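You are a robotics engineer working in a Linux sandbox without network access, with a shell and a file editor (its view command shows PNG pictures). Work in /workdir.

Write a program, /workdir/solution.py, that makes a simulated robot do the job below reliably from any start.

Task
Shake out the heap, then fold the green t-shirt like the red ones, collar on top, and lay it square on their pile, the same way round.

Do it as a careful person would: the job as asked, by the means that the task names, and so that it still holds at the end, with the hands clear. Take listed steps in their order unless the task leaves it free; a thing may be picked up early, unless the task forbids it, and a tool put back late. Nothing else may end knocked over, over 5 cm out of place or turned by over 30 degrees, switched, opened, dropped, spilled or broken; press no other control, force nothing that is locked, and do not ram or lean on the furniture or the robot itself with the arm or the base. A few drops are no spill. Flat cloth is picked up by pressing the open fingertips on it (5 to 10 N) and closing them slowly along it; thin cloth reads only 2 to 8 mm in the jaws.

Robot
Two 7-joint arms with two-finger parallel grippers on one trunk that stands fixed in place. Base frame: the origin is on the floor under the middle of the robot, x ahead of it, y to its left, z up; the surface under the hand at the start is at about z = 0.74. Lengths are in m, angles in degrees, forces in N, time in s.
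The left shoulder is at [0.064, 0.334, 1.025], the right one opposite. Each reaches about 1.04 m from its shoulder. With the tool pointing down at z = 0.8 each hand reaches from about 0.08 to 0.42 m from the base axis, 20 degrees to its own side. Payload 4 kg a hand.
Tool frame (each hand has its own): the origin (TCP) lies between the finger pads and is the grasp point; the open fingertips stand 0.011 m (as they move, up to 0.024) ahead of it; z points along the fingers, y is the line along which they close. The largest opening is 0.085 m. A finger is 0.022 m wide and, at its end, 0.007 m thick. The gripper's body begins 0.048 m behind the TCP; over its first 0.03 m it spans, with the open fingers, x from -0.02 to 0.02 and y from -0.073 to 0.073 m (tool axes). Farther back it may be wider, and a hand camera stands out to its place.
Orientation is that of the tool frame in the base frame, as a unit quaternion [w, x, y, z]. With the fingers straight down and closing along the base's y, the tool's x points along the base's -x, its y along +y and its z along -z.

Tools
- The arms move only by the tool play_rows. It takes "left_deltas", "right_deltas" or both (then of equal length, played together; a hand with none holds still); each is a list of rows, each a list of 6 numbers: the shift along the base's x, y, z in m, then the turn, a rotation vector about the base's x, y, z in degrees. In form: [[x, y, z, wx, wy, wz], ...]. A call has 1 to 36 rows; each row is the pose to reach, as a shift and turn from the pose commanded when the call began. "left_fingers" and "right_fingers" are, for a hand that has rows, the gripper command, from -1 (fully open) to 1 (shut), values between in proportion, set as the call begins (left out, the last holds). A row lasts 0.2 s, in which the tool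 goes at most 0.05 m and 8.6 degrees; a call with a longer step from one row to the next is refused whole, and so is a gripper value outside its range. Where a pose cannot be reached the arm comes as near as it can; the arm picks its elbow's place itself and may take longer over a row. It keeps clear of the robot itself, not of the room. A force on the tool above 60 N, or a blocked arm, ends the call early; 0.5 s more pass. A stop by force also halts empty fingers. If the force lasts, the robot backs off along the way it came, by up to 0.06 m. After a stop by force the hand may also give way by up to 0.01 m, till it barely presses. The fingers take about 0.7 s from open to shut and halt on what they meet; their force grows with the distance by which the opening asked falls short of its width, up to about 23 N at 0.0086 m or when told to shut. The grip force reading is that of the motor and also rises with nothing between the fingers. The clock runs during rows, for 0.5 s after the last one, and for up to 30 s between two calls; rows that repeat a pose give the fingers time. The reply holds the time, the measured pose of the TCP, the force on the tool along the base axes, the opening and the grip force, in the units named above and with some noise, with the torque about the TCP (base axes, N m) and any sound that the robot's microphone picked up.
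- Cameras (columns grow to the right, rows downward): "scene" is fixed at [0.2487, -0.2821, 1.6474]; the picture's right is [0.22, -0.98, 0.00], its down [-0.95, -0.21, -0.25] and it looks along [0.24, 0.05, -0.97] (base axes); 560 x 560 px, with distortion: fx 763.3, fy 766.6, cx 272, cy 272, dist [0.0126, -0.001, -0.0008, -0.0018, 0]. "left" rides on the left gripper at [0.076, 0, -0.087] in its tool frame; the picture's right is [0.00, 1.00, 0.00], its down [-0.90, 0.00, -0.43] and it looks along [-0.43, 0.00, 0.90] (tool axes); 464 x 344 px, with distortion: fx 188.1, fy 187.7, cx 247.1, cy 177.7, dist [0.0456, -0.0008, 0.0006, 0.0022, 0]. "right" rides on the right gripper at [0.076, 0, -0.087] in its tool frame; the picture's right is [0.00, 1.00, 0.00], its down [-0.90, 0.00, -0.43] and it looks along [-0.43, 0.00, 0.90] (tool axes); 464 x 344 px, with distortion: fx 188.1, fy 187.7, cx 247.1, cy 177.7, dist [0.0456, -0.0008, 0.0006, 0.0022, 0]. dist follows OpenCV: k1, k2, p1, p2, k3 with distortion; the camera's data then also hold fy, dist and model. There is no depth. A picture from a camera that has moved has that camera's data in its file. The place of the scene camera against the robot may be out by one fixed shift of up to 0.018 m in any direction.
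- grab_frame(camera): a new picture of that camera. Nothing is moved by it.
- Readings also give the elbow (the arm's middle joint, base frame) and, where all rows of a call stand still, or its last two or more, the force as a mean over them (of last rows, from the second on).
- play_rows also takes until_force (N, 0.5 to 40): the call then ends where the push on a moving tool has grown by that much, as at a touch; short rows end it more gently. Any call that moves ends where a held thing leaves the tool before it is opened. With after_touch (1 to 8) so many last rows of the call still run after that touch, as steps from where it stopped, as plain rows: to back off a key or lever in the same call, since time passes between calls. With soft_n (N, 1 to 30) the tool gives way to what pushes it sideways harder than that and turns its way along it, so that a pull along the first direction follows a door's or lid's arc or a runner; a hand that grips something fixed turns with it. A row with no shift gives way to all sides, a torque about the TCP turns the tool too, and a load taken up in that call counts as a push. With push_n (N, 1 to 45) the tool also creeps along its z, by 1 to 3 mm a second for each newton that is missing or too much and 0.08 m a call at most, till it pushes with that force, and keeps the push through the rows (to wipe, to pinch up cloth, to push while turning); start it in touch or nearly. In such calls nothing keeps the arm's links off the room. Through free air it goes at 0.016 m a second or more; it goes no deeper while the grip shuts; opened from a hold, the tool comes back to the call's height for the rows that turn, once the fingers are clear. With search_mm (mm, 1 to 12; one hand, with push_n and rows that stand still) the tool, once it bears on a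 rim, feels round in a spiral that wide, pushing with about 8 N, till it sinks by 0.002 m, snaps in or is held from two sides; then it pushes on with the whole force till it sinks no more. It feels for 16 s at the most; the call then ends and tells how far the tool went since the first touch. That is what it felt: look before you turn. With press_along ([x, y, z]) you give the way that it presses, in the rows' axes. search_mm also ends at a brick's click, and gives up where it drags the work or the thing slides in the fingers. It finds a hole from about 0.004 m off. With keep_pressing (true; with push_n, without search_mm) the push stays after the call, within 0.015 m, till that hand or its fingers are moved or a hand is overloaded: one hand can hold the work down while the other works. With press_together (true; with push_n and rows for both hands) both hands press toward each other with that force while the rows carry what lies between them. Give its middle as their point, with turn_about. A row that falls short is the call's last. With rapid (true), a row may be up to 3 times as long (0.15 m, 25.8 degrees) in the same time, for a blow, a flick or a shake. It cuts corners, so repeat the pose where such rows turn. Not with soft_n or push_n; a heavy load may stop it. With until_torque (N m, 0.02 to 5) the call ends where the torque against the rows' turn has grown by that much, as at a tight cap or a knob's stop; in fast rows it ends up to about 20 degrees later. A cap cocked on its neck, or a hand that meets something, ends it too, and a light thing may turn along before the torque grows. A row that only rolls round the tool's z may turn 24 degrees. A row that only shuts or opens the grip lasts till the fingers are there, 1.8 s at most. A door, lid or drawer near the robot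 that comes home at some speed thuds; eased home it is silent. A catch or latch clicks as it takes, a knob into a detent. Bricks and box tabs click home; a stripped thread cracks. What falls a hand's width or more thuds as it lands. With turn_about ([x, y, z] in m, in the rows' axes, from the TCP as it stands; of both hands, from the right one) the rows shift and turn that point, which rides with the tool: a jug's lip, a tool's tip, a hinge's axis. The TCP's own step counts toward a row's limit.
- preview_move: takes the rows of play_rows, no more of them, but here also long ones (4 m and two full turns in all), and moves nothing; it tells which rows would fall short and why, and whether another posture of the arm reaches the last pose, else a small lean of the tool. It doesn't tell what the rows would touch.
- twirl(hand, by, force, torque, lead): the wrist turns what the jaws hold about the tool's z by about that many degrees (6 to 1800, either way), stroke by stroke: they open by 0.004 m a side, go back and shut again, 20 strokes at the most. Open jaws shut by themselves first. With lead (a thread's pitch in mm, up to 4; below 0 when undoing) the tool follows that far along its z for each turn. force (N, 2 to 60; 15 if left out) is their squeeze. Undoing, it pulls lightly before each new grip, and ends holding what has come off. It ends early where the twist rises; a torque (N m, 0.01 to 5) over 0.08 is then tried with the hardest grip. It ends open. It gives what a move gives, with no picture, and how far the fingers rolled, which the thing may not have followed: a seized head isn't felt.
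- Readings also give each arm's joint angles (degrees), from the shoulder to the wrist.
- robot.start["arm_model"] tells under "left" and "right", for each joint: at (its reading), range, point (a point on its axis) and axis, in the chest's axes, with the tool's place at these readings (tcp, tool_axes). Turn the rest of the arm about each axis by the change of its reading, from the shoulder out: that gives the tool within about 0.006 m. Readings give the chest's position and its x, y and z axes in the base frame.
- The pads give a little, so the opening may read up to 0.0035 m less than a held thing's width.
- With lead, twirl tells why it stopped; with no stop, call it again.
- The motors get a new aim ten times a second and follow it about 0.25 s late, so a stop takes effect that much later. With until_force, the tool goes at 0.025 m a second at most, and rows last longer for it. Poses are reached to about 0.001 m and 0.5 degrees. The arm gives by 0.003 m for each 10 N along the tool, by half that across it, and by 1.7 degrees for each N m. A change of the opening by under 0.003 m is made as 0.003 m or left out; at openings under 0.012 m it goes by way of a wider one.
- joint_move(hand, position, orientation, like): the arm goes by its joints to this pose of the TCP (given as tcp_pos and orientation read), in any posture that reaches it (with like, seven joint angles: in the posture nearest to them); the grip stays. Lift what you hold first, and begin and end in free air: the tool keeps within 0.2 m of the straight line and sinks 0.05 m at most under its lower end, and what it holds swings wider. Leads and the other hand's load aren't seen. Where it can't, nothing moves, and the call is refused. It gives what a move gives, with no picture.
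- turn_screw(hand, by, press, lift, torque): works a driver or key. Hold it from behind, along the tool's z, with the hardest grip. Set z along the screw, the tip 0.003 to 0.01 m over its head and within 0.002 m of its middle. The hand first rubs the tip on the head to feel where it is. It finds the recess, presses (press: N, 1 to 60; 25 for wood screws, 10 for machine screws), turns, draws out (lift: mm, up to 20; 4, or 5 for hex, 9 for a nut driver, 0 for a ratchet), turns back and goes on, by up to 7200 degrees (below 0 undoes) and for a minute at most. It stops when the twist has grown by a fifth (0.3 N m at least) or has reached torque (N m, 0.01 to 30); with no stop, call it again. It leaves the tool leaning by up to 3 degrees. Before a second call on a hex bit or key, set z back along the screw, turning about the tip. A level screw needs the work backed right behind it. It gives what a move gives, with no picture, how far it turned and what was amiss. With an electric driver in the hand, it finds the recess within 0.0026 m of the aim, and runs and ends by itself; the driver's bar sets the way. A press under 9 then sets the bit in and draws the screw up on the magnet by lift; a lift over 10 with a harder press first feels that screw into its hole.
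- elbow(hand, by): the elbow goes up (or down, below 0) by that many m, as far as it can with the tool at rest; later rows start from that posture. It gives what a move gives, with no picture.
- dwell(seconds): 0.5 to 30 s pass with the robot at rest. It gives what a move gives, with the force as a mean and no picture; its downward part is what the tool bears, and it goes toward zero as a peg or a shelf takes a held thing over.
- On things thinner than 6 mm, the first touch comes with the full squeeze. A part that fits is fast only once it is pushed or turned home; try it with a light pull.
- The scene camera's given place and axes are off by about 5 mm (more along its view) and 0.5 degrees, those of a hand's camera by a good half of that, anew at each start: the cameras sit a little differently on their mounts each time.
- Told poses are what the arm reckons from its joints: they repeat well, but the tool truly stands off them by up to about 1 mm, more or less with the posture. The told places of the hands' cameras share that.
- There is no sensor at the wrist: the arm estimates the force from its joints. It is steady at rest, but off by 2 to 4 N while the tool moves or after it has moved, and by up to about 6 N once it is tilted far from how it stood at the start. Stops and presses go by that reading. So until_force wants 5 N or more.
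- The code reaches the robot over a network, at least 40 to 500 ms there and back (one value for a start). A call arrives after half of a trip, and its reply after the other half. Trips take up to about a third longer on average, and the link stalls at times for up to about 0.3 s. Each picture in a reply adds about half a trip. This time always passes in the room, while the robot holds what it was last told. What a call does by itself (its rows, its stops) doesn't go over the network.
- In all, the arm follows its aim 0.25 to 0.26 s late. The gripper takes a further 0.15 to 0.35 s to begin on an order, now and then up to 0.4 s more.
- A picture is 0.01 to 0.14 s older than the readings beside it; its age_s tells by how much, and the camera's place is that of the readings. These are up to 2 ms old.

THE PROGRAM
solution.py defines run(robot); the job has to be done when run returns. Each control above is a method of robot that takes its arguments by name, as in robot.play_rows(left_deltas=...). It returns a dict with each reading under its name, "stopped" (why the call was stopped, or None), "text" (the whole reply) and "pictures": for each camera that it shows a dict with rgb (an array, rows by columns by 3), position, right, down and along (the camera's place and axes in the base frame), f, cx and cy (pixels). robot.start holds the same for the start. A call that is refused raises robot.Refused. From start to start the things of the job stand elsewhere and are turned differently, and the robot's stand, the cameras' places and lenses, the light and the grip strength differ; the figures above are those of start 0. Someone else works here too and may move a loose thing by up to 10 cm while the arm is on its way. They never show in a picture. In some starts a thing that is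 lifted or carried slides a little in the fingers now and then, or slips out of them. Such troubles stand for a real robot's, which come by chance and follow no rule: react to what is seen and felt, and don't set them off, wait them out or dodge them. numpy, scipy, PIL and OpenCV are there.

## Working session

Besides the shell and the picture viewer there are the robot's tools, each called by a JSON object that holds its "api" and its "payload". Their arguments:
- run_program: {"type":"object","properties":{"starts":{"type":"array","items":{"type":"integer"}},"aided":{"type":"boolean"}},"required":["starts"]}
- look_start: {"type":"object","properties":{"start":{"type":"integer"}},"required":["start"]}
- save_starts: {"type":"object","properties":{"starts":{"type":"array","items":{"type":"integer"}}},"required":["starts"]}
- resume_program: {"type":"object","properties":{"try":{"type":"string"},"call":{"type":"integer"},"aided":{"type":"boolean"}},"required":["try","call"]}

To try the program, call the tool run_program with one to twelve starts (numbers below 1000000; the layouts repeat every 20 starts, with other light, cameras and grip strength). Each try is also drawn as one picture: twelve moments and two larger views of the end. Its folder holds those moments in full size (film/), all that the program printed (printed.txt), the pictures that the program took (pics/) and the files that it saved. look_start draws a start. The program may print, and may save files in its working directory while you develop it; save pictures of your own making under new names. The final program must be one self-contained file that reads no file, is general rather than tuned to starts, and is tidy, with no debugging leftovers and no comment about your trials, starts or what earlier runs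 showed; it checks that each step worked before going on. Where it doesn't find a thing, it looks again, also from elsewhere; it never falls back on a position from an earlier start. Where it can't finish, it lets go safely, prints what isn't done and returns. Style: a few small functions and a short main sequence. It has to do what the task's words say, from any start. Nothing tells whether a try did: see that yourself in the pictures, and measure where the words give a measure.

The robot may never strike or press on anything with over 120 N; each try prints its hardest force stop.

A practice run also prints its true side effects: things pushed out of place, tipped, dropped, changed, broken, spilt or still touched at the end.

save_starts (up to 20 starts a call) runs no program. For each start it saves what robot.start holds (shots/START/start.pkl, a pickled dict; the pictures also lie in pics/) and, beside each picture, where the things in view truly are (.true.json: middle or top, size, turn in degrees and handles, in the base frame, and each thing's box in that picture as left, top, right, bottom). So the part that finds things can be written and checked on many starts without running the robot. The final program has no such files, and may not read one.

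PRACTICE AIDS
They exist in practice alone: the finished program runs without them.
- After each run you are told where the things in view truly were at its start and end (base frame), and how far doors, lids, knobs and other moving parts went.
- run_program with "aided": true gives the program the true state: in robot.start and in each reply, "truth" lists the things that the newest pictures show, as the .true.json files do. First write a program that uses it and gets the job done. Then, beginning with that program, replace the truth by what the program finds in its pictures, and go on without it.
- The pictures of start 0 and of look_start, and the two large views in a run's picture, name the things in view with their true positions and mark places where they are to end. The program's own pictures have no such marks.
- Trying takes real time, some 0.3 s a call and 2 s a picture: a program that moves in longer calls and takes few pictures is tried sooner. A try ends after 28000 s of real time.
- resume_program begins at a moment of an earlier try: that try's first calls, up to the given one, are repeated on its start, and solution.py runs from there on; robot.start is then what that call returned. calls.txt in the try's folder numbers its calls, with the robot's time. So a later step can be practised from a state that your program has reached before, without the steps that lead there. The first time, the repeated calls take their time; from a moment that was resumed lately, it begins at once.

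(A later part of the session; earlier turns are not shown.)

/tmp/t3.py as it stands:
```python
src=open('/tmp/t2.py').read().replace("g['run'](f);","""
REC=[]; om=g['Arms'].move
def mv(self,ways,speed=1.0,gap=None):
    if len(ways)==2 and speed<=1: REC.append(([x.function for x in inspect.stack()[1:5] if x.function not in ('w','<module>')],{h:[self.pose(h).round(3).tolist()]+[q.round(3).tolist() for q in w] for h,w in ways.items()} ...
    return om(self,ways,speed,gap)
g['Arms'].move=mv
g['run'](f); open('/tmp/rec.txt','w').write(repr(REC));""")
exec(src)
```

```bash
cd /workdir/src; wc -l *.py; cat a_base.py; cat c_act.py
```

```text
   181 a_base.py
   248 b_see.py
    12 build.py
   231 c_act.py
   128 d_exp.py
   122 d_fold.py
    55 e_res.py
   171 old_a_base_018.py
   221 old_b_see_018.py
   170 old_c_act_013.py
   176 old_c_act_018.py
   108 old_d_exp_013.py
    97 old_d_exp_016.py
   128 old_d_exp_018.py
    18 p_ph2.py
    61 p_phantom.py
    11 p_prev.py
    65 z_dbg.py
  2203 total
"""Shake out the green t-shirt, fold it like the red ones and lay it on their pile."""
from contextlib import suppress
from itertools import permutations

import cv2
import numpy as np
from scipy import ndimage
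from scipy.spatial import cKDTree
from scipy.spatial.transform import Rotation

# The robot.
HANDS = ("left", "right")
SHOULDER = {"left": np.array([0.064, 0.334, 1.025]), "right": np.array([0.064, -0.334, 1.025])}
UPPER_ARM, FOREARM, HAND = 0.421, 0.314, 0.334
FINGERTIP = np.array([0, 0, 0.024])
CAMERA = np.array([0.076, 0, -0.087])
DOWN = Rotation.from_quat([0, 1, 0, 0])
REACH = 0.92

# The table, and the grid on which it is seen from above.
TABLE = 0.74
CELL = 0.002
GRID = np.stack(np.meshgrid(1.1 - CELL * np.arange(500), 0.4 - CELL * np.arange(800), indexing="ij"), -1)


class Mishap(Exception):
    """A step did not come out as it should."""


# ---------------------------------------------------------------- geometry

def unit(angle):
    return np.array([np.cos(np.radians(angle)), np.sin(np.radians(angle))])


def heading(v):
    return float(np.degrees(np.arctan2(v[1], v[0])))


def wrap(angle, period=360):
    return (angle + period / 2) % period - period / 2


def length(v):
    return np.linalg.norm(v, axis=-1)


def toward(p, q, by):
    return p + by * (q - p) / length(q - p)


class Frame:
    """Axes on the table: along a heading, and to the left of it."""

    def __init__(self, origin, head):
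        self.origin, self.head = np.array(origin, float), head

    def axes(self):
        return np.array([unit(self.head), unit(self.head + 90)])

    def place(self, q):
        return self.origin + np.asarray(q) @ self.axes()

    def local(self, p):
        return (np.asarray(p) - self.origin) @ self.axes().T


# ---------------------------------------------------------------- the arms
# A pose is [x, y, height over the table] of the fingertips, the hand's yaw, and its lean along x and y.

def rotation(q):
    return (Rotation.from_rotvec([q[5], -q[4], 0], degrees=True)
            * Rotation.from_euler("z", q[3], degrees=True) * DOWN)


def bearing(hand, xy):
    return heading(xy - SHOULDER[hand][:2])


def least_lean(hand, xy, height, way):
    """The least lean of the hand toward a heading with which the arm reaches a place."""
    lean = np.radians(np.arange(0, 76))
    axis = np.c_[np.outer(np.sin(lean), unit(way)), -np.cos(lean)]
    wrist = np.r_[xy, TABLE + height] - SHOULDER[hand] - HAND * axis
    far = length(wrist)
    bend = np.arccos(np.clip((far ** 2 + FOREARM ** 2 - UPPER_ARM ** 2) / (2 * far * FOREARM), -1, 1))
    flex = np.arctan2(wrist[:, 2], length(wrist[:, :2])) - bend + np.pi / 2 - lean
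    return float(np.argmin(np.maximum(far - 0.678, 0) + np.maximum(flex - np.radians(100), 0)))


def pose(hand, xy, height, yaw=None, lean=0, way=None):
    """A pose within the arm's reach; left to itself the hand leans outward with its camera on top."""
    out = bearing(hand, np.asarray(xy))
    way = out if way is None else way
    yaw = way + 180 if yaw is None else np.clip(yaw, out + 15, out + 330)
    return np.r_[xy, height, yaw, max(lean, least_lean(hand, xy, height, way)) * unit(way)]


def command(gap):
    return 1 - 2 * gap / 0.085


class Arms:
    """The robot's controls in terms of poses."""

    def __init__(self, robot):
        self.robot, self.state = robot, robot.start

    def tool(self, hand):
        w, x, y, z = self.state[hand + "_orientation"]
        return np.array(self.state[hand + "_tcp_pos"]), Rotation.from_quat([x, y, z, w])

    def pose(self, hand):
        tcp, turn = self.tool(hand)
        tip, axis = tcp + turn.apply(FINGERTIP) - [0, 0, TABLE], turn.apply([0, 0, 1])
        lean = np.degrees(np.arccos(np.clip(-axis[2], -1, 1))) * unit(heading(axis))
        spin = Rotation.from_rotvec([-lean[1], lean[0], 0], degrees=True) * turn
        middle = bearing(hand, tip[:2]) + 172
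        return np.r_[tip, middle + wrap(heading(spin.apply([-1, 0, 0])) - middle), lean]

    def gap(self, hand):
        return self.state[hand + "_finger_gap"]

    def play(self, **orders):
        try:
            self.state = self.robot.play_rows(**orders)
        except self.robot.Refused as refusal:
            raise Mishap(refusal)
        return self.state["stopped"]

    def rows(self, hand, poses):
        tcp, turn = self.tool(hand)
        return [np.r_[q[:3] + [0, 0, TABLE] - rotation(q).apply(FINGERTIP) - tcp,
                      (rotation(q) * turn.inv()).as_rotvec(degrees=True)].tolist() for q in poses]

    def move(self, ways, speed=1.0, gap=None):
        """Take the hands together through their lists of poses. A speed of 1 is the fastest plain one."""
        legs = {h: np.array([self.pose(h), *way]) for h, way in ways.items()}
        steps = [np.diff(q, axis=0) for q in legs.values()]
        cost = np.max([np.maximum(length(d[:, :3]) / 0.045, length(d[:, 3:]) / 8) for d in steps], 0) + 1e-6
        clock = np.r_[0, np.cumsum(np.ceil(cost / speed))]
        ticks = np.arange(1, clock[-1] + 1)
        path = {h: np.array([np.interp(ticks, clock, c) for c in q.T]).T for h, q in legs.items()}
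        extra = {} if gap is None else {h + "_fingers": command(gap) for h in ways}
        for i in range(0, len(ticks), 36):
            rows = {h + "_deltas": self.rows(h, q[i:i + 36]) for h, q in path.items()}
            stopped = self.play(**rows, **extra, rapid=bool(speed > 1))
            miss = max(length(self.pose(h)[:3] - q[i:i + 36][-1, :3]) for h, q in path.items())
            if stopped or miss > 0.012: note("  move", list(ways), "speed", speed, "miss %.3f" % miss, stopped, [self.state[h + "_joint angles"] for h in ways], "")  #dbg
            if speed > 1 and (stopped or miss > 0.012):
                return self.move({h: way[-1:] for h, way in ways.items()})
            if stopped or miss > 0.04:
                raise Mishap(stopped or "an arm fell short")

    def park(self, poses):
        """Go to poses high over the table, and there set right any arm whose elbow or wrist has strayed."""
        self.move({h: [q] for h, q in poses.items()}, 2.2)
        for hand, q in poses.items():
            joints, out = np.array(self.state[hand + "_joint angles"]), bearing(hand, q[:2])
            like = ([-out, 10, 0, 90, 0, 80, out + 180 - q[3]] if hand == "left"
                    else [out - 25, 20, -30, 60, 15, 100, q[3] - out - 190])
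            if joints[5] < 0 or abs(joints[2] - like[2]) > (30 if hand == "left" else 15):
                with suppress(self.robot.Refused):
                    self.state = self.robot.joint_move(hand=hand, like=np.round(like).tolist(),
                                                       position=self.state[hand + "_tcp_pos"],
                                                       orientation=self.state[hand + "_orientation"])
                note("  reset", hand, joints, self.state[hand + "_joint angles"])  #dbg

    def lower(self, poses):
        """Go slowly down to poses, or until a hand touches something."""
        self.play(**{h + "_deltas": self.rows(h, np.linspace(self.pose(h), q, 5)[1:]) for h, q in poses.items()},
                  until_force=10)
        if self.state["stopped"]: note("  lower", self.state["stopped"])  #dbg

    def fingers(self, hands, gap, rows=1, **orders):
        self.play(**{h + "_deltas": [[0] * 6] * rows for h in hands},
                  **{h + "_fingers": command(gap) for h in hands}, **orders)

    def picture(self, hand):
        return self.robot.grab_frame(camera=hand)["pictures"][hand]


# ---------------------------------------------------------------- handling cloth

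# Room to work on the free half of the table: a lane to draw the shirt out along, a board to spread it on.
LANE = Frame([0.5, -0.26], -99)
BOARD = Frame([0.33, -0.44], 10)


def pinch_pose(hand, xy, pleat, height=0.0):
    """The pose that pinches up a pleat along about that heading with both fingertips on the cloth."""
    out = bearing(hand, xy)
    if least_lean(hand, xy, height + 0.05, out) <= 2:
        return pose(hand, xy, height, out + 172 + wrap(pleat - out - 172, 180))
    way = min(np.arange(out - 40, out + 41, 5),
              key=lambda w: abs(wrap(w - pleat, 180)) + 1.5 * least_lean(hand, xy, height, w))
    return pose(hand, xy, height, way=way)


def raised(q, by):
    return q + [0, 0, by, 0, 0, 0]


def above(hand, q, by=0.1):
    return pose(hand, q[:2], q[2] + by, q[3], length(q[4:]), heading(q[4:]) if length(q[4:]) > 3 else None)


def pinch(arms, poses, gap=0.036):
    """Press the open fingertips on the cloth and close them along it."""
    poses = {h: raised(q, 0.007 + 0.011 * np.sin(np.radians(length(q[4:])))) for h, q in poses.items()}
    mark(*[q[:2] for q in poses.values()])  #dbg
    arms.move({h: [above(h, q, 0.09)] for h, q in poses.items()}, 2.2, gap)
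    arms.lower(poses)
    press = dict(push_n=7, press_along=[0, 0, -1])
    for _ in range(4):
        arms.fingers(poses, gap, 6, **press)
        if all(arms.state[h + "_force"][2] > 4.5 for h in poses):
            break
    say(arms, "pressed")  #dbg
    arms.fingers(poses, 0, **press)
    say(arms, "shut")  #dbg
    check_hold(arms, poses)


def check_hold(arms, hands):
    if any(arms.gap(h) < 0.001 for h in hands):
        raise Mishap("the cloth is not in the fingers")


def let_go(arms, hands, gap=0.04):
    arms.fingers(hands, gap)
    arms.move({h: [above(h, arms.pose(h), 0.08)] for h in hands})


def carry_off(arms, hand):
    """Lift what a hand holds clear of everything and lower it onto the free table."""
    q = arms.pose(hand)
    stops = (q[:2], 0.45), (LANE.origin, 0.55), (LANE.place([0.14, 0]), 0.1)
    arms.move({hand: [pose(hand, xy, height, q[3]) for xy, height in stops]})


def put_down(arms):
    """After a mishap, let go; what is still held up is first brought to the free table."""
    holding = [h for h in HANDS if 0.001 < arms.gap(h) < 0.012 and arms.pose(h)[2] > 0.1]
    with suppress(Mishap):
        for hand in holding[-1:]:
            other = HANDS[hand == "left"]
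            let_go(arms, [other])
            arms.move({other: [rest(other)]})
            carry_off(arms, hand)
    with suppress(Mishap):
        let_go(arms, HANDS)


def shake(arms, hands):
    rows = [[0, 0, -dip, 0, 0, 0] for dip in (0.06, 0.06, 0, 0) * 2]
    arms.play(**{h + "_deltas": rows for h in hands}, rapid=True)
    check_hold(arms, hands)


def held_line(arms):
    """The frame midway between the hands, with the left hand on its left, and their distance."""
    left, right = (arms.pose(h)[:2] for h in HANDS)
    return Frame((left + right) / 2, wrap(heading(right - left) + 90)), length(right - left)


def carry(arms, stops, span, speed=1.0):
    """Take the line held by both hands through stops given as (middle, heading, height)."""
    line, _ = held_line(arms)
    ways = {}
    for hand, side in zip(HANDS, (0.5, -0.5)):
        yaw = arms.pose(hand)[3] - line.head
        ways[hand] = [pose(hand, Frame(xy, head).place([0, side * span]), height, yaw + head)
                      for xy, head, height in stops]
    arms.move(ways, speed)
    check_hold(arms, HANDS)


def hang(arms, xy, head, height, span):
    """Lift what both hands hold, bring it over a place and shake it out."""
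    line, _ = held_line(arms)
    carry(arms, [(line.origin, line.head, 0.1),
                 ((line.origin + xy) / 2, (line.head + head) / 2, 0.8 * height), (xy, head, height)], span)
    fault(arms, "hang%d" % (100 * height + 0.5))  #dbg
    shake(arms, HANDS)


# ---------------------------------------------------------------- opening the heap

# Where the hands take the flat shirt, in terms of its pattern.
HEM_CORNERS = [(0.398, -0.135), (0.398, 0.135)]
SHOULDERS = [(0.11, -0.135), (0.11, 0.135)]
LEFT_SIDE = [(0.398, -0.135), (0.07, -0.135)]


def in_reach(xy):
    return length(xy - SHOULDER["left"][:2]) < REACH


def shake_wide(arms, grips):
    """Shake the shirt out between two grips and trail it down; gives where they were put down."""
    pinch(arms, {h: pinch_pose(h, *grip, 0.003) for h, grip in grips.items()})
    span = min(held_line(arms)[1], 0.47)
    y = -0.275 - span / 2
    hang(arms, np.array([0.45, y]), -4, 0.43, span)
    carry(arms, [([x, y], -4, height) for x, height in np.linspace([0.3, 0.33], [0.64, 0.015], 3)], span)
    ends = [arms.pose(h)[:2] for h in HANDS]
    let_go(arms, HANDS)
    return ends


def draw_out(arms, mask, corner):
    """Shake the shirt from one corner, trail it down, and go on with its loose end in the other hand.

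    A shirt that stays bunched is taken up again by that end."""
    grip = within(mask, corner, 0.016)
    for run in (0.6, 0.54, 0.5):
        pinch(arms, {"right": pinch_pose("right", *grip, 0.004)})
        q = arms.pose("right")
        arms.move({"left": [rest("left")], "right": [above("right", q, 0.18)]})
        arms.move({"right": [pose("right", LANE.origin, 0.57, q[3])]})
        fault(arms, "draw")  #dbg
        shake(arms, ["right"])
        arms.move({"right": [pose("right", LANE.place([s * run, 0]), height, q[3])
                             for s, height in ((0.05, 0.5), (0.52, 0.25), (1, 0.02))]})
        check_hold(arms, ["right"])
        arms.move({"left": [viewpoint("left", LANE.place([0.17, 0]), 0.33)]}, 2.2)
        rgb, _ = plan_view(arms, "left", 0.008)
        show(arms, rgb, "strip")  #dbg
        found = patches(is_green(rgb))
        if not found:
            break
        grip = within(found[0], farthest(found[0], LANE.head + 180), 0.018)
        note("strip", length(grip[0] - arms.pose("right")[:2]), length(grip[0] - SHOULDER["left"][:2]))  #dbg
        if in_reach(grip[0]):
            return shake_wide(arms, {"left": grip})
        arms.move({"left": [rest("left")]}, 2.2)
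        let_go(arms, ["right"])
    raise Mishap("the shirt's loose end is out of reach")


def wider_grips(mask, ends):
    """The corner that hung lowest between two grips, paired with the one farther from it."""
    low = farthest(mask, heading(ends[0] - ends[1]) + 90)
    keep, other = sorted(ends, key=lambda p: -length(p - low))
    corners = [low, farthest(mask, heading(keep - low), keep, 0.06)]
    return {h: within(mask, p, 0.018) for h, p in zip(HANDS, corners if keep is ends[1] else corners[::-1])}


def spots_at(shirt, mask, points):
    """The spots well on the cloth that are nearest to points of the pattern."""
    cloth = GRID[grow(mask, -6)]
    return [cloth[np.argmin(length(cloth - p))] for p in shirt.place(points)]


def along(spots):
    """Grips for both hands with the pleats along the line between them."""
    return {h: (p, heading(spots[1] - spots[0])) for h, p in zip(HANDS, spots)}


def hem_spots(shirt, mask, face_up):
    """Spots inside the hem's corners, the left hand's first, or none if the hem does not show.

    A hem that lies to the side can be taken either way round; the way that brings the chest up is chosen."""
    if shirt.hem > 0.35 and shirt.match > (0.3 if shirt.hem_is_near else 0.42):
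        spots = spots_at(shirt, mask, HEM_CORNERS)
    else:
        spots = [within(mask, corner, 0.025)[0] for corner in likely_hem(mask)]
    return sorted(spots, key=lambda p: p @ unit(-110 if face_up else -65))


def spread(arms, spots):
    """Hang the shirt from its hem and trail it down along the board, the hem toward the robot."""
    pinch(arms, {h: pinch_pose(h, *grip, 0.002) for h, grip in along(spots).items()})
    span = held_line(arms)[1]
    hang(arms, BOARD.place([0.2, 0]), BOARD.head, 0.48, span)
    carry(arms, [(BOARD.place([s, 0]), BOARD.head, height)
                 for s, height in np.linspace([0.47, 0.41], [0.025, 0.008], 4)], span)
    say(arms, "laid")  #dbg
    let_go(arms, HANDS)


def lay_flat(arms):
    """Work the shirt open until it lies flat and face up on the board; gives its frame."""
    ends, shakes, spreads, missed = [], 0, 0, []
    for _ in range(16):
        mask, rgb = survey(arms, BOARD.place([0.2, 0]))
        shirt = fit_shirt(mask)
        face_up = print_shows(shirt, mask, rgb)
        is_spread = spreads and not ends and shirt.hem_is_near and shirt.collar > 0.7 and shirt.match > 0.4
        draw(shirt); note("fit m%.2f o%.2f a%.3f top %.2f hem %.2f up %d spreads %d" % (shirt.match, shirt.outside, mask.sum() * CELL ** 2, shirt.collar, shirt.hem, face_up, spreads), shirt.origin, round(shirt.head))  #dbg
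        if arms.state["time"] > V["limit"]: raise SystemError("out of time")  #dbg
        if is_spread and face_up and shirt.match > 0.55 and shirt.hem > 0.55:
            return shirt
        hem, corner = hem_spots(shirt, mask, face_up), sharpest_corner(mask, rgb, missed)
        try:
            if is_spread and spreads < 4:
                # Hung from the shoulders, its hem falls open; laid down sideways, it can be turned over.
                ends = shake_wide(arms, along(spots_at(shirt, mask, SHOULDERS if face_up else LEFT_SIDE)))
            elif hem and spreads < 4 and in_reach(hem[0]):
                spread(arms, hem)
                ends, spreads = [], spreads + 1
            elif ends and shakes < 2 and in_reach(wider_grips(mask, ends)["left"][0]):
                ends, shakes = shake_wide(arms, wider_grips(mask, ends)), shakes + 1
            else:
                ends, shakes, spreads = draw_out(arms, mask, corner), 0, 0
        except Mishap as mishap:
            note("MISHAP", mishap); say(arms, "mishap")  #dbg
            print("Shaking out again:", mishap)
            put_down(arms)
            ends, spreads, missed = [], 0, [corner]
    raise Mishap("the shirt would not lie flat")
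```

```bash
cd /workdir/src; cat b_see.py
```

```text
# ---------------------------------------------------------------- seeing

def project(pic, points):
    q = (points - pic["position"]) @ np.array([pic["right"], pic["down"], pic["along"]]).T
    x, y = (np.clip(q[..., k] / np.maximum(q[..., 2], 1e-3), -3, 3) for k in (0, 1))
    k1, k2, p1, p2, _ = pic["dist"]
    r2 = x * x + y * y
    gain = 1 + k1 * r2 + k2 * r2 * r2
    return (pic["cx"] + pic["f"] * (x * gain + 2 * p1 * x * y + p2 * (r2 + 2 * x * x)),
            pic["cy"] + pic["fy"] * (y * gain + p1 * (r2 + 2 * y * y) + 2 * p2 * x * y))


def plan_view(arms, hand, height):
    """A hand camera's picture laid on the grid, and how steeply it sees each cell (0: not at all)."""
    pic = arms.picture(hand)
    tcp, turn = arms.tool(hand)
    finger_row = project(pic, tcp + turn.apply([0.013, 0, 0.026]))[1]
    coarse = GRID[2::5, 2::5]
    cells = np.dstack([coarse, np.full(coarse.shape[:2], TABLE + height)])
    rays = pic["position"] - cells
    u, v, steep = (cv2.resize(c.astype(np.float32), None, fx=5, fy=5)
                   for c in (*project(pic, cells), rays[..., 2] / length(rays)))
    seen = (u > 1) & (u < pic["rgb"].shape[1] - 2) & (v > 1) & (v < finger_row)
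    return cv2.remap(pic["rgb"], u, v, cv2.INTER_LINEAR) * seen[..., None], steep * seen


def channels(rgb):
    return cv2.GaussianBlur(rgb.astype(np.float32), (0, 0), 0.8).transpose(2, 0, 1)


def is_green(rgb):
    r, g, b = channels(rgb)
    return (g > 1.1 * r + 3) & (g > 0.95 * b)


def is_red(rgb):
    r, g, b = channels(rgb)
    return (r > 1.6 * g + 3) & (b > 0.85 * g)


def grow(mask, cells):
    disc = cv2.getStructuringElement(cv2.MORPH_ELLIPSE, (2 * abs(cells) + 1,) * 2)
    return (cv2.dilate if cells > 0 else cv2.erode)(mask.astype(np.uint8), disc) > 0


def patches(mask):
    """The connected patches of a mask with their holes filled, the largest first."""
    clean = grow(grow(mask, -1), 1)
    rings = cv2.findContours(grow(grow(clean, 2), -2).astype(np.uint8), cv2.RETR_EXTERNAL, cv2.CHAIN_APPROX_NONE)[0]
    return [cv2.fillPoly(np.zeros(mask.shape, np.uint8), [ring], 1) > 0
            for ring in sorted(rings, key=cv2.contourArea, reverse=True) if cv2.contourArea(ring) > 250]


def viewpoint(hand, xy, height, yaw=None):
    """A pose from which the hand's camera has a place in the middle of its free view."""
    q, shoulder = pose(hand, xy, height, yaw), SHOULDER[hand][:2]
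    for _ in range(6):
        eye, ray = rotation(q).apply([CAMERA - FINGERTIP, [-0.11, 0, 1]])
        spot = q[:2] + (xy - q[:2] - eye[:2] + ray[:2] * (height + eye[2]) / ray[2]) / 2
        q = pose(hand, toward(shoulder, spot, max(length(spot - shoulder), 0.38)), height, yaw)
    return q


def rest(hand):
    return pose(hand, [0.42, 0.24], 0.3, 140) if hand == "left" else pose(hand, [0.42, -0.55], 0.3, 150)


def outline(mask):
    """Border points of a patch, with their outward normals."""
    ring = max(cv2.findContours(mask.astype(np.uint8), cv2.RETR_EXTERNAL, cv2.CHAIN_APPROX_NONE)[0], key=len)[:, 0]
    p = ndimage.gaussian_filter1d(GRID[ring[:, 1], ring[:, 0]], 1.5, axis=0, mode="wrap")
    t = np.roll(p, -3, 0) - np.roll(p, 3, 0)
    normal = np.c_[t[:, 1], -t[:, 0]] / (length(t)[:, None] + 1e-9)
    return p + normal * CELL / 2, normal


# One half of the flat shirt, as (down from the collar, out from the middle).
NECK, SEAM, SLEEVE, CUFF, ARMPIT, HEM = np.array(
    [(0.015, 0), (0.043, 0.139), (0.106, 0.254), (0.192, 0.207), (0.178, 0.158), (0.418, 0.155)])
HALF = np.array([NECK, (0.011, 0.03), (0, 0.054), (0.012, 0.062), SEAM, SLEEVE, CUFF, ARMPIT, HEM, (HEM[0], 0)])


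def pattern():
    """Points a centimetre apart round the flat shirt, with their outward normals."""
    ring = np.r_[HALF, HALF[-2::-1] * [1, -1]]
    run = np.r_[0, np.cumsum(length(np.diff(ring, axis=0)))]
    s = np.linspace(0, run[-1], int(run[-1] / 0.01), endpoint=False)
    before, points, after = (np.array([np.interp((s + d) % run[-1], run, c) for c in ring.T]).T
                             for d in (-0.005, 0, 0.005))
    t = after - before
    return points, np.c_[-t[:, 1], t[:, 0]] / length(t)[:, None]


PATTERN, NORMALS = pattern()


class Shirt(Frame):
    """The flat shirt's pattern drawn onto a patch's border, headed from the collar toward the hem.

    match, collar and hem tell from 0 to 1 how well the border follows it: all round, and in those parts."""

    def __init__(self, origin, head, border, body):
        super().__init__(origin, head)
        for reach in (0.025, 0.02, 0.015, 0.012, 0.01, 0.01):
            p, n, middle = self.place(PATTERN), NORMALS @ self.axes(), self.place([0.2, 0])
            off, k = border.query(np.c_[p, 0.02 * n])
            arm, weight = p - middle, np.exp(-(off / reach) ** 2)
            slope = np.c_[n, arm[:, 0] * n[:, 1] - arm[:, 1] * n[:, 0]]
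            error = ((border.data[k, :2] - p) * n).sum(1)
            step = np.linalg.solve(slope.T * weight @ slope + np.diag([0.1, 0.1, 0.003]), slope.T @ (weight * error))
            self.head += np.degrees(step[2])
            self.origin = middle + step[:2] - 0.2 * unit(self.head)
        off, _ = border.query(np.c_[self.place(PATTERN), 0.02 * NORMALS @ self.axes()])
        match = np.exp(-(off / 0.016) ** 2)
        self.match, self.collar = match.mean(), match[length(PATTERN - NECK) < 0.09].mean()
        self.hem = min(match[length(PATTERN - HEM * [1, side]) < 0.14].mean() for side in (1, -1))
        self.hem_is_near = abs(wrap(self.head - 183)) < 25
        self.each = match  #dbg
        self.outside = np.mean([cv2.pointPolygonTest(PATTERN.astype(np.float32), tuple(q), False) < 0
                                for q in self.local(body)])


def fit_shirt(mask):
    p, n = outline(mask)
    border = cKDTree(np.c_[p, 0.02 * n])
    corner, votes = p.mean(0) - 0.5, []
    for head in range(0, 360, 5):
        axes = Frame([0, 0], head).axes()
        i, j = np.nonzero(n[::3] @ (NORMALS @ axes).T > 0.95)
        origins = p[::3][i] - PATTERN[j] @ axes - corner
        count = ndimage.gaussian_filter(np.histogram2d(*origins.T, 125, [[0, 1], [0, 1]])[0], 1)
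        peak = np.array(np.unravel_index(count.argmax(), count.shape))
        votes.append((count.max(), head, corner + (peak + 0.5) / 125))
    votes.sort(key=lambda v: -v[0])
    fits = [Shirt(origin, head, border, GRID[mask][::20]) for _, head, origin in votes[:24]]
    return max(fits, key=lambda s: s.match - 0.5 * s.outside + 0.2 * s.hem * s.hem_is_near)


def survey(arms, xy):
    """Look at the green shirt from above until all of it has been seen; gives its patch and the picture."""
    search = [(0.55, -0.25), (0.55, -0.8), (0.75, -0.5), (0.35, -0.5), (0.5, 0.0)]
    rgb, steep = np.zeros(GRID.shape[:2] + (3,), np.uint8), np.zeros(GRID.shape[:2])
    for _ in range(6):
        arms.park({"left": rest("left"), "right": viewpoint("right", np.array(xy), 0.44, 180)})
        new_rgb, new_steep = plan_view(arms, "right", 0.003)
        rgb[new_steep > steep] = new_rgb[new_steep > steep]
        steep = np.maximum(steep, new_steep)
        found = patches(is_green(rgb))
        show(arms, rgb, "survey")  #dbg
        if found:
            cut = found[0] & grow(steep == 0, 4)
            if not cut.any():
                return found[0], rgb
            edge = GRID[cut]
            xy = (edge[np.argmax(length(edge - xy))] + xy) / 2
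        elif search:
            xy = search.pop(0)
    raise Mishap("the green shirt is not in sight")


def bluntness(mask, points, radius):
    """The share of a disc round each point that the patch covers: a quarter at a square corner."""
    return cKDTree(GRID[mask]).query_ball_point(points, radius, return_length=True) * (CELL / radius) ** 2 / np.pi


def likely_hem(mask):
    """Two sharp corners about a hem's length apart with a straight edge between them, or none."""
    p, _ = outline(mask)
    blunt = bluntness(mask, p, 0.04)
    corners = np.flatnonzero((blunt == ndimage.minimum_filter1d(blunt, 21, mode="wrap")) & (blunt < 0.43))
    pairs = [(0.055, [])]
    for i, j in permutations(corners, 2):
        ring = Frame(p[i], heading(p[j] - p[i])).local(np.roll(p, -i, 0))
        edge, body = ring[:(j - i) % len(p) + 1], ring[np.abs(ring[:, 1]) < 0.16]
        extra = edge[-1, 0] - 2 * HEM[1]
        misfit = (np.abs(edge[:, 1]).max() + max(-0.4 * extra, 3 * extra - 0.015)
                  + 0.3 * (blunt[[i, j]].max() - 0.25) + max(np.ptp(body[:, 0]) - 0.34, 0))
        pairs.append((misfit, p[[i, j]]))
    return min(pairs, key=lambda pair: pair[0])[1]


def sharpest_corner(mask, rgb, avoid):
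    """The corner that stands out most, away from the red shirts and from places to avoid."""
    r, _, b = channels(rgb)
    pale_print = grow(mask, 8) & (b > 0.8 * r) & (r > 0)
    mask = patches(mask | pale_print)[0]
    p, _ = outline(mask)
    blunt = bluntness(mask, p, 0.025) - 1.22 * length(p - GRID[mask].mean(0)) + 6 * np.maximum(p[:, 1] + 0.15, 0)
    for spots in avoid + [GRID[red] for red in patches(is_red(rgb))]:
        blunt += cKDTree(np.atleast_2d(spots)).query(p)[0] < 0.07
    return p[np.argmin(blunt)]


def pale_spots(mask, rgb):
    light = rgb.sum(-1, dtype=float)
    return GRID[mask & (light > 1.5 * np.median(light[mask]))]


def print_shows(shirt, mask, rgb):
    return (np.abs(shirt.local(pale_spots(mask, rgb)) - [0.17, 0]) < [0.07, 0.06]).all(-1).sum() > 100


def within(mask, corner, inset):
    """A spot a little inside a corner of a patch, and the heading that leads in."""
    cloth = GRID[mask]
    inside = cloth[length(cloth - corner) < 0.05].mean(0)
    return toward(corner, inside, inset), heading(inside - corner)


def farthest(mask, way, near=None, radius=0.08):
    cloth = GRID[mask]
    if near is not None:
        off = length(cloth - near)
        cloth = cloth[off < max(radius, off.min() + 0.02)]
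    return cloth[np.argmax(cloth @ unit(way))]


def box(mask, head):
    """The frame in the middle of the box round a patch, turned about like a heading, and its size."""
    _, _, angle = cv2.minAreaRect((GRID[mask] * 1000).astype(np.float32))
    frame = Frame([0, 0], head + wrap(angle - head, 90))
    low, high = np.percentile(frame.local(GRID[mask]), [0.5, 99.5], axis=0)
    return Frame(frame.place((low + high) / 2), frame.head), high - low + 0.003


PILE_HEIGHT = 0.04


def find_pile(arms, xy=(0.47, 0.0)):
    """The frame of the pile's top shirt, headed toward its collar."""
    search = [(0.55, 0.15), (0.55, -0.15), (0.35, 0.0), (0.7, 0.0)]
    for _ in range(7):
        arms.park({"left": viewpoint("left", np.array(xy), 0.42, 170)})
        rgb, steep = plan_view(arms, "left", PILE_HEIGHT)
        show(arms, rgb, "pile")  #dbg
        found = [m for m in patches(is_red(rgb)) if m.sum() * CELL ** 2 > 0.012]
        if not found:
            xy = search.pop(0) if search else xy
            continue
        mask = min(found, key=lambda m: length(GRID[m].mean(0) - xy))
        pile, size = box(mask, 10)
        note("pile", pile.origin, pile.head, size)  #dbg
        if length(pile.origin - xy) < 0.06 and not (mask & grow(steep == 0, 4)).any():
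            return pile
        xy = pile.origin
    raise Mishap("the pile is not in sight")
```

```bash
cd /workdir/src; cat d_fold.py; cat z_dbg.py; cat build.py
```

```text
# ---------------------------------------------------------------- folding

FOLDED = np.array([0.229, 0.189])
FOLD_LINE = 0.219
CREASE_GRIP, CREASE_GAP = 0.06, 0.052


def lay_halved(arms, shirt, pile):
    """Lift the shirt by its fold line, so that it hangs double, and trail it onto the pile, chest up."""
    spots = shirt.place([(FOLD_LINE, -0.11), (FOLD_LINE, 0.11)])
    pinch(arms, {h: pinch_pose(h, p, shirt.head + 90, 0.002) for h, p in zip(HANDS, spots)})
    line, span = held_line(arms)
    far, near = pile.place([(0.13, 0.012), (-0.092, 0.012)])
    carry(arms, [(line.origin, line.head, 0.12), (line.origin, line.head, 0.31), (far, pile.head, 0.31)], span)
    say(arms, "hung"); fault(arms, "hung"); check_hold(arms, HANDS)  #dbg
    carry(arms, [(far, pile.head, PILE_HEIGHT + 0.22), (near, pile.head, PILE_HEIGHT + 0.012)], span, 0.7)
    let_go(arms, HANDS, 0.035)


def crease(pile, side, out, height):
    """Both hands in a row along one side of the pile (1 left, -1 right), leaning apart.

    The arm that reaches across takes the near end, unless the pile stands too far off for that."""
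    far_off = pile.place([0, -0.1])[0] > 0.55
    near, far = HANDS[::-1] if side > 0 or far_off else HANDS
    spots = pile.place([(-0.079, side * out), (0.061, side * out)])
    lean = np.clip(170 * (pile.origin[0] - 0.353), 0, 24)
    yaw = pile.head + (180 if far_off else 360 if near == "right" else 0)
    poses = {near: pose(near, spots[0], PILE_HEIGHT + height, yaw, lean, pile.head),
             far: pose(far, spots[1], PILE_HEIGHT + height, pile.head + 180)}
    poses[far][4:] -= (24 - lean) * unit(pile.head)
    return poses


def turn_under(arms, pile, side, end):
    """Lift one side by its crease until the flap with the sleeve hangs, and lay it back over the flap."""
    pinch(arms, crease(pile, side, CREASE_GRIP, 0.006), CREASE_GAP)
    stops = [crease(pile, side, out, height) for out, height in ((0.022, 0.075), (-0.09, 0.135), (end, 0.016))]
    arms.move({h: [q[h] for q in stops[:2]] for h in HANDS})
    say(arms, "up"); fault(arms, "up%d" % side)  #dbg
    arms.move({h: [stops[2][h]] for h in HANDS}, 0.7)
    say(arms, "down")  #dbg
    check_hold(arms, HANDS)
    let_go(arms, HANDS, 0.03)


def look_at_pile(arms, pile):
    """The green shirt's patch, print included, if it lies on the pile, and the picture."""
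    arms.park({"left": viewpoint("left", pile.origin, 0.42, 170), "right": rest("right")})
    rgb, _ = plan_view(arms, "left", PILE_HEIGHT + 0.012)
    show(arms, rgb, "end"); report(arms, pile); mark(*pile.place(np.array([(1, 1), (1, -1), (-1, 1), (-1, -1)]) * FOLDED / 2))  #dbg
    top = (np.abs(pile.local(GRID)) < FOLDED / 2).all(-1)
    parts = [part for part in patches(is_green(rgb)) if (part & top).any()]
    return patches(grow(grow(np.any(parts, 0), 20), -20))[0] if parts else None, rgb


def inspect(arms, pile, slack):
    """Check that the shirt covers the pile, chest up, its near, right, far and left edge out by at most the slack.

    Gives the places of its cloth and of its print."""
    mask, rgb = look_at_pile(arms, pile)
    if mask is None:
        raise Mishap("the shirt is not on the pile")
    cloth, chest = pile.local(GRID[mask]), pile.local(pale_spots(grow(mask, -5), rgb))
    edges = np.r_[-cloth.min(0), cloth.max(0)] - np.tile(FOLDED / 2, 2)
    bare = any((red & grow(mask, 3)).any() and (red & ~grow(mask, 12)).any() for red in patches(is_red(rgb)))
    note("result", (1000 * edges).round(), "print", len(chest), "bare", bare); fault(arms, "see%d" % (1000 * np.ravel(slack)[-3:][0]))  #dbg
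    if bare or len(chest) < 400 or (edges < -0.024).any() or (edges > slack).any():
        raise Mishap("the shirt does not lie square on the pile")
    return cloth, chest


def check_neat(cloth, chest):
    """Check the folded shirt's size, that its print is in the middle, and that only the collar's tips stick out."""
    low, high = np.percentile(cloth, [5, 95], axis=0)
    middle, body = (low + high) / 2, (high - low) / 0.9
    sticks_out = np.r_[middle - cloth.min(0), cloth.max(0) - middle] - np.tile(body / 2, 2)
    note("neat size", 1000 * (np.ptp(cloth, axis=0) - FOLDED), "sticks", (1000 * sticks_out).round(), "print", 1000 * (np.median(chest[:, 1]) - middle[1]))  #dbg
    if ((np.abs(np.ptp(cloth, axis=0) - FOLDED) > 0.023).any() or abs(np.median(chest[:, 1]) - middle[1]) > 0.025
            or (sticks_out > [0.015, 0.015, 0.022, 0.015]).any()):
        raise Mishap("the fold is not neat")


def fold(arms, shirt, pile):
    lay_halved(arms, shirt, pile)
    inspect(arms, pile, [0.025, 0.15, 0.025, 0.15])
    turn_under(arms, pile, -1, 0.097)
    inspect(arms, pile, [0.03, 0.045, 0.03, 0.15])
    turn_under(arms, pile, 1, 0.079)
    check_neat(*inspect(arms, pile, 0.023))


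def take_off(arms, pile):
    """Take a spoilt fold back to the free table. It is held by its middle, so that no red shirt comes along."""
    mask, _ = look_at_pile(arms, pile)
    if mask is not None:
        depth = ndimage.distance_transform_edt(mask)
        pinch(arms, {"left": pinch_pose("left", GRID[depth == depth.max()][0], pile.head, PILE_HEIGHT)})
        carry_off(arms, "left")
        check_hold(arms, ["left"])
        let_go(arms, ["left"])


def run(robot):
    arms, pile = Arms(robot), None
    setup(robot); V.update(limit=480); scramble(arms)  #dbg
    for _ in range(3):
        try:
            if pile:
                take_off(arms, pile)
            shirt = lay_flat(arms)
            pile = find_pile(arms)
            fold(arms, shirt, pile)
            return
        except SystemError: return  #dbg
        except Mishap as mishap:
            note("MISHAP end", mishap); say(arms, "mishap")  #dbg
            print("This attempt failed:", mishap)
            put_down(arms)
    print("Not done: the green shirt does not lie neatly folded on the pile.")

import time as _time
_LOG, _D, V = [], {"k": 0, "t0": _time.time()}, {}
np.set_printoptions(precision=3, suppress=True)
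_LAYOUTS = LAYOUT_TABLE
FAULTS = {13: ("see23", ()), 10: ("see23", ()), 4: ("see23", ()), 5: ("see150", ()), 0: ("hung", ("left",)), 1: ("hung", ("right",)),
          2: ("hung", HANDS), 3: ("up-1", ("left",)), 6: ("up1", ("left",)), 7: ("hang43", ("right",)), 8: ("hang48", ("left",)), 11: ("draw", ("right",))} if ORDER == [1] else {}
def fault(arms, tag):
    f = FAULTS.get(LAYOUT)
    if f and f[0] == tag:
        del FAULTS[LAYOUT]; note("FAULT", f)
        if not f[1]: raise Mishap("injected")
        arms.fingers(f[1], 0.04, 4); arms.fingers(f[1], 0, 6); say(arms, "after fault")
def note(*a):
    _LOG.append(" ".join(map(str, a))); open("log.txt", "w").write("\n".join(_LOG) + "\n")
def setup(robot):
    global LAYOUT
    R = [t for t in robot.start.get("truth") or [] if "red t-" in t["name"] and t["centre"][2] > 0.76]
    LAYOUT = int(np.argmin(length(np.array(_LAYOUTS) - R[0]["centre"]))) if R else -1
    note("layout", LAYOUT)
def _picture(self, hand):
    r = self.robot.grab_frame(camera=hand); _D["truth"] = r.get("truth") or _D.get("truth")
    return r["pictures"][hand]
Arms.picture = _picture
def truth(log=0):
    for t in _D.get("truth") or []:
        if t["name"].startswith("green"):
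            if log: note("   truth", t["own_corners"], t["neck"], t["lies_open"], t["top_z"], t["corners"])
            return t
def _pix(p): return int(round((0.4 - p[1]) / CELL)), int(round((1.1 - p[0]) / CELL))
def show(arms, rgb, tag):
    _D["k"] += 1; _D["im"] = im = rgb[..., ::-1].copy(); _D["name"] = "v%02d_%s.png" % (_D["k"], tag)
    cv2.imwrite("raw%02d_%s.png" % (_D["k"], tag), im)
    note("view", _D["name"], "t=%.1f" % arms.state["time"])
    g = truth(1)
    if g:
        for q, col in zip(g["own_corners"] + [g["neck"]], [(255, 0, 0)] * 2 + [(0, 255, 255)] * 2 + [(255, 0, 255)]): cv2.circle(im, _pix(q), 3, col, 1)
    cv2.imwrite(_D["name"], im)
def mark(*pts):
    if "im" not in _D: return
    for p in pts: cv2.drawMarker(_D["im"], _pix(p), (0, 0, 255), cv2.MARKER_CROSS, 7)
    cv2.imwrite(_D["name"], _D["im"])
def draw(shirt):
    for q, w in zip(shirt.place(PATTERN), shirt.each): _D["im"][_pix(q)[1] % 500, _pix(q)[0] % 800] = (255, 255, 255) if w > 0.5 else (0, 0, 255)
    cv2.imwrite(_D["name"], _D["im"])
def say(arms, tag):
    l = arms.state
    note(tag, "t=%.1f real=%.0f" % (l["time"], _time.time() - _D["t0"]), *["| %s %s gap %.4f F %s" % (h[0], np.r_[arms.pose(h)[:3].round(3), arms.pose(h)[3:].round(0)].tolist(), l[h + "_finger_gap"], l[h + "_force"]) for h in HANDS], *([np.round(l[h + "_joint angles"]).astype(int).tolist() for h in HANDS] if V.get("joints") else []))
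def report(arms, pile):
    T = _D.get("truth") or []
    loc = lambda p: np.c_[1000 * pile.local(np.array(p).reshape(-1, 3)[:, :2]), 1000 * (np.array(p).reshape(-1, 3)[:, 2] - 0.782)].round().astype(int).tolist()
    for t in T:
        if t["name"].startswith("green"):
            note("  G hem", loc(t["own_corners"][:2]), "slv", loc(t["own_corners"][2:]), "neck", loc(t["neck"])[0], "top", round(1000 * (t["top_z"] - 0.782)), "open", t["lies_open"], "cor", loc(t["corners"]))
    note("  R", *[(loc(t["centre"])[0], round(wrap(t["yaw"] + 90 - pile.head))) for t in T if "red t-shirt" in t["name"]])

def scramble(arms):
    if ORDER[0] < 2: return
    rng = np.random.default_rng(100 * ORDER[0] + LAYOUT)
    mask, _ = survey(arms, BOARD.place([0.2, 0])); cloth = GRID[grow(mask, -12)]
    with suppress(Mishap):
        pinch(arms, {"right": pinch_pose("right", cloth[rng.integers(len(cloth))], rng.uniform(0, 180), 0.02)})
        xy, yaw = np.array([rng.uniform(0.45, 0.58), rng.uniform(-0.48, -0.36)]), rng.uniform(60, 280)
        q = arms.pose("right"); arms.move({"right": [above("right", q, 0.25), pose("right", xy, 0.45, yaw), pose("right", xy + rng.uniform(-0.04, 0.04, 2), rng.uniform(0.08, 0.2), yaw + rng.uniform(-60, 60))]})
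    let_go(arms, ["right"])
import sys,json,glob
# build.py final|dev order files...
mode=sys.argv[1]; src=''.join(open('/workdir/src/'+f).read() for f in sys.argv[3:])
if mode=='final':
    src=''.join(l for l in src.splitlines(True) if '#dbg' not in l)
else:
    T=[]
    for i in range(20):
        A=sum([json.load(open(f))['things'] for f in glob.glob('/workdir/shots/%d/pics/*.true.json'%i)],[])
        T.append([t for t in A if 'red t-' in t['name'] and t['centre'][2]>0.76][0]['centre'])
    src+='\nORDER = [%s]\n'%sys.argv[2]+open('/workdir/src/z_dbg.py').read().replace('LAYOUT_TABLE',repr(T))
open('/workdir/solution.py','w').write(src); compile(src,'solution.py','exec')
```

```bash
cd /workdir/dev; cat t4.py; cat t3.py; cat sm.sh; ls; ls /workdir
```

```text
import sys; sys.path.insert(0,'/workdir/dev')
from fake2 import *
G=(50,110,70); seq=sys.argv[1].split(','); S={'i':0}
def rect(F,a,b,w): return F.place([(a,w),(b,w),(b,-w),(a,-w)])
def script(g,f,st):
    F=g['Frame']; B=g['BOARD']; B=F(B.place([.418,0]),B.head+180); P=g['PATTERN']; PL=F([.46,0],10); out=[(rect(PL,-.11,.11,.09),(170,50,70))]; k=seq[S['i']]
    if st[0]=='draw_out': return out+[(g['LANE'].place([(.15,0),(.3,.06),(.61,0),(.3,-.06)]),G)]
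    if k=='heap': out+=[(rect(F([.5,-.4],0),-.1,.1,.1),G)]
    if k=='hem': T=F([.75,-.5],175); out+=[(T.place(P[P[:,0]>.1]),G)]
    if k=='down': out+=[(B.place(P),G)]
    if k.startswith('side'): T=F([.5,-.27],float(k[4:])); T=F(T.place([-.418,0]),T.head); out+=[(T.place(P),G)]
    if k=='ear': out+=[(B.place(P[(P[:,0]+P[:,1])<.44]),G),(rect(B,.12,.2,.03),(230,230,220))]
    if k=='flat': out+=[(B.place(P),G),(rect(B,.12,.2,.03),(230,230,220))]
    return out
g,f=start(script,3)
def hook(name):
    o=g[name]
    def w(*a,**k):
        print(' ',name,[np.round(v[0] if isinstance(v,tuple) else v,2).tolist() for v in (a[1].values() if isinstance(a[1],dict) else a[1])]); r=o(*a,**k); S['i']+=1; return r
    g[name]=w
hook('shake_wide'); hook('spread'); g['LAYOUT']=-1; g['V']['limit']=999
g['lay_flat'](g['Arms'](f)); print('dry ok',f.s['time'])
import sys; sys.path.insert(0,'/workdir/dev')
from fake2 import *
G=(50,110,70); PP=[float(x) for x in sys.argv[3:6]] or [.46,0,10]; n=int(sys.argv[1])
S={'k':'heap'}
def rect(F,a,b,w): return F.place([(a,w),(b,w),(b,-w),(a,-w)])
def script(g,f,st):
    F=g['Frame']; B=g['BOARD']; B=F(B.place([.418,0]),B.head+180); P=g['PATTERN']; PL=F(PP[:2],PP[2]); out=[(rect(PL,-.11,.11,.09),(170,50,70))]; k=S['k']
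    if st[0]=='draw_out': return out+[(g['LANE'].place([(.15,0),(.3,.06),(.61,0),(.3,-.06)]),G)]
    if k=='heap': out+=[(rect(F([.5,-.4],0),-.1,.1,.1),G)]
    if k=='T': out+=[(np.array([(.67,-.26),(.63,-.73),(.45,-.6),(.35,-.36)]),G)]
    if k=='hem': T=F([.75,-.5],175); out+=[(T.place(P[P[:,0]>.1]),G)]
    if k=='flat': out+=[(B.place(P),G),(rect(B,.12,.2,.03),(230,230,220))]
    if k=='bundle': out+=[(rect(PL,-.112,.112,.096),G),(rect(PL,-.06,.02,.03),(230,230,220))]
    return out
g,f=start(script,n)
def hook(name,new):
    o=g[name]
    def w(*a,**k):
        r=o(*a,**k); S['k']=new() if callable(new) else new; return r
    g[name]=w
hook('shake_wide',lambda:'T' if S['k']=='heap' else 'hem'); hook('spread','flat'); hook('lay_halved','bundle')
hook('take_off','heap')
if len(sys.argv)>2 and 'setup' in g: g['setup']=lambda r:g.__setitem__('LAYOUT',int(sys.argv[2]))
g['run'](f); print('dry ok',f.s['time'])
for d in runs/$1_start*; do echo "== ${d#*start}"; grep -E "^(fit|strip|FAULT|MISHAP|neat|laid|  lower|  move)" $d/log.txt | sed -E 's/^laid.*/SPR/; s/fit m0/m/; s/ o0\.[0-9]*//; s/ spreads / s/; s/\[.*\] (-?[0-9]+)$/h\1/; s/([0-9]\.[0-9]{2})[0-9]+/\1/g; s/ 0\./ ./g; s/top /t/; s/hem /e/; s/up /u/' | cut -c1-70 | paste -sd'|' ; done
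ds.py
ds2.py
e1.py
e2.py
e3.py
e4.py
ev.py
fake.py
fake2.py
feat.py
fit.py
fv.py
hem1.py
hem2.py
hem3.py
hem4.py
hem5.py
hem6.py
hem7.py
kin.py
lg.sh
lib.py
mid.py
mont.py
ph.py
rv.py
sc.py
sm.sh
t2.py
t3.py
t4.py
tfit.py
tneat.py
tpile.py
tv.py
vis.py
dev
pics
runs
shots
solution.py
src
start0
```

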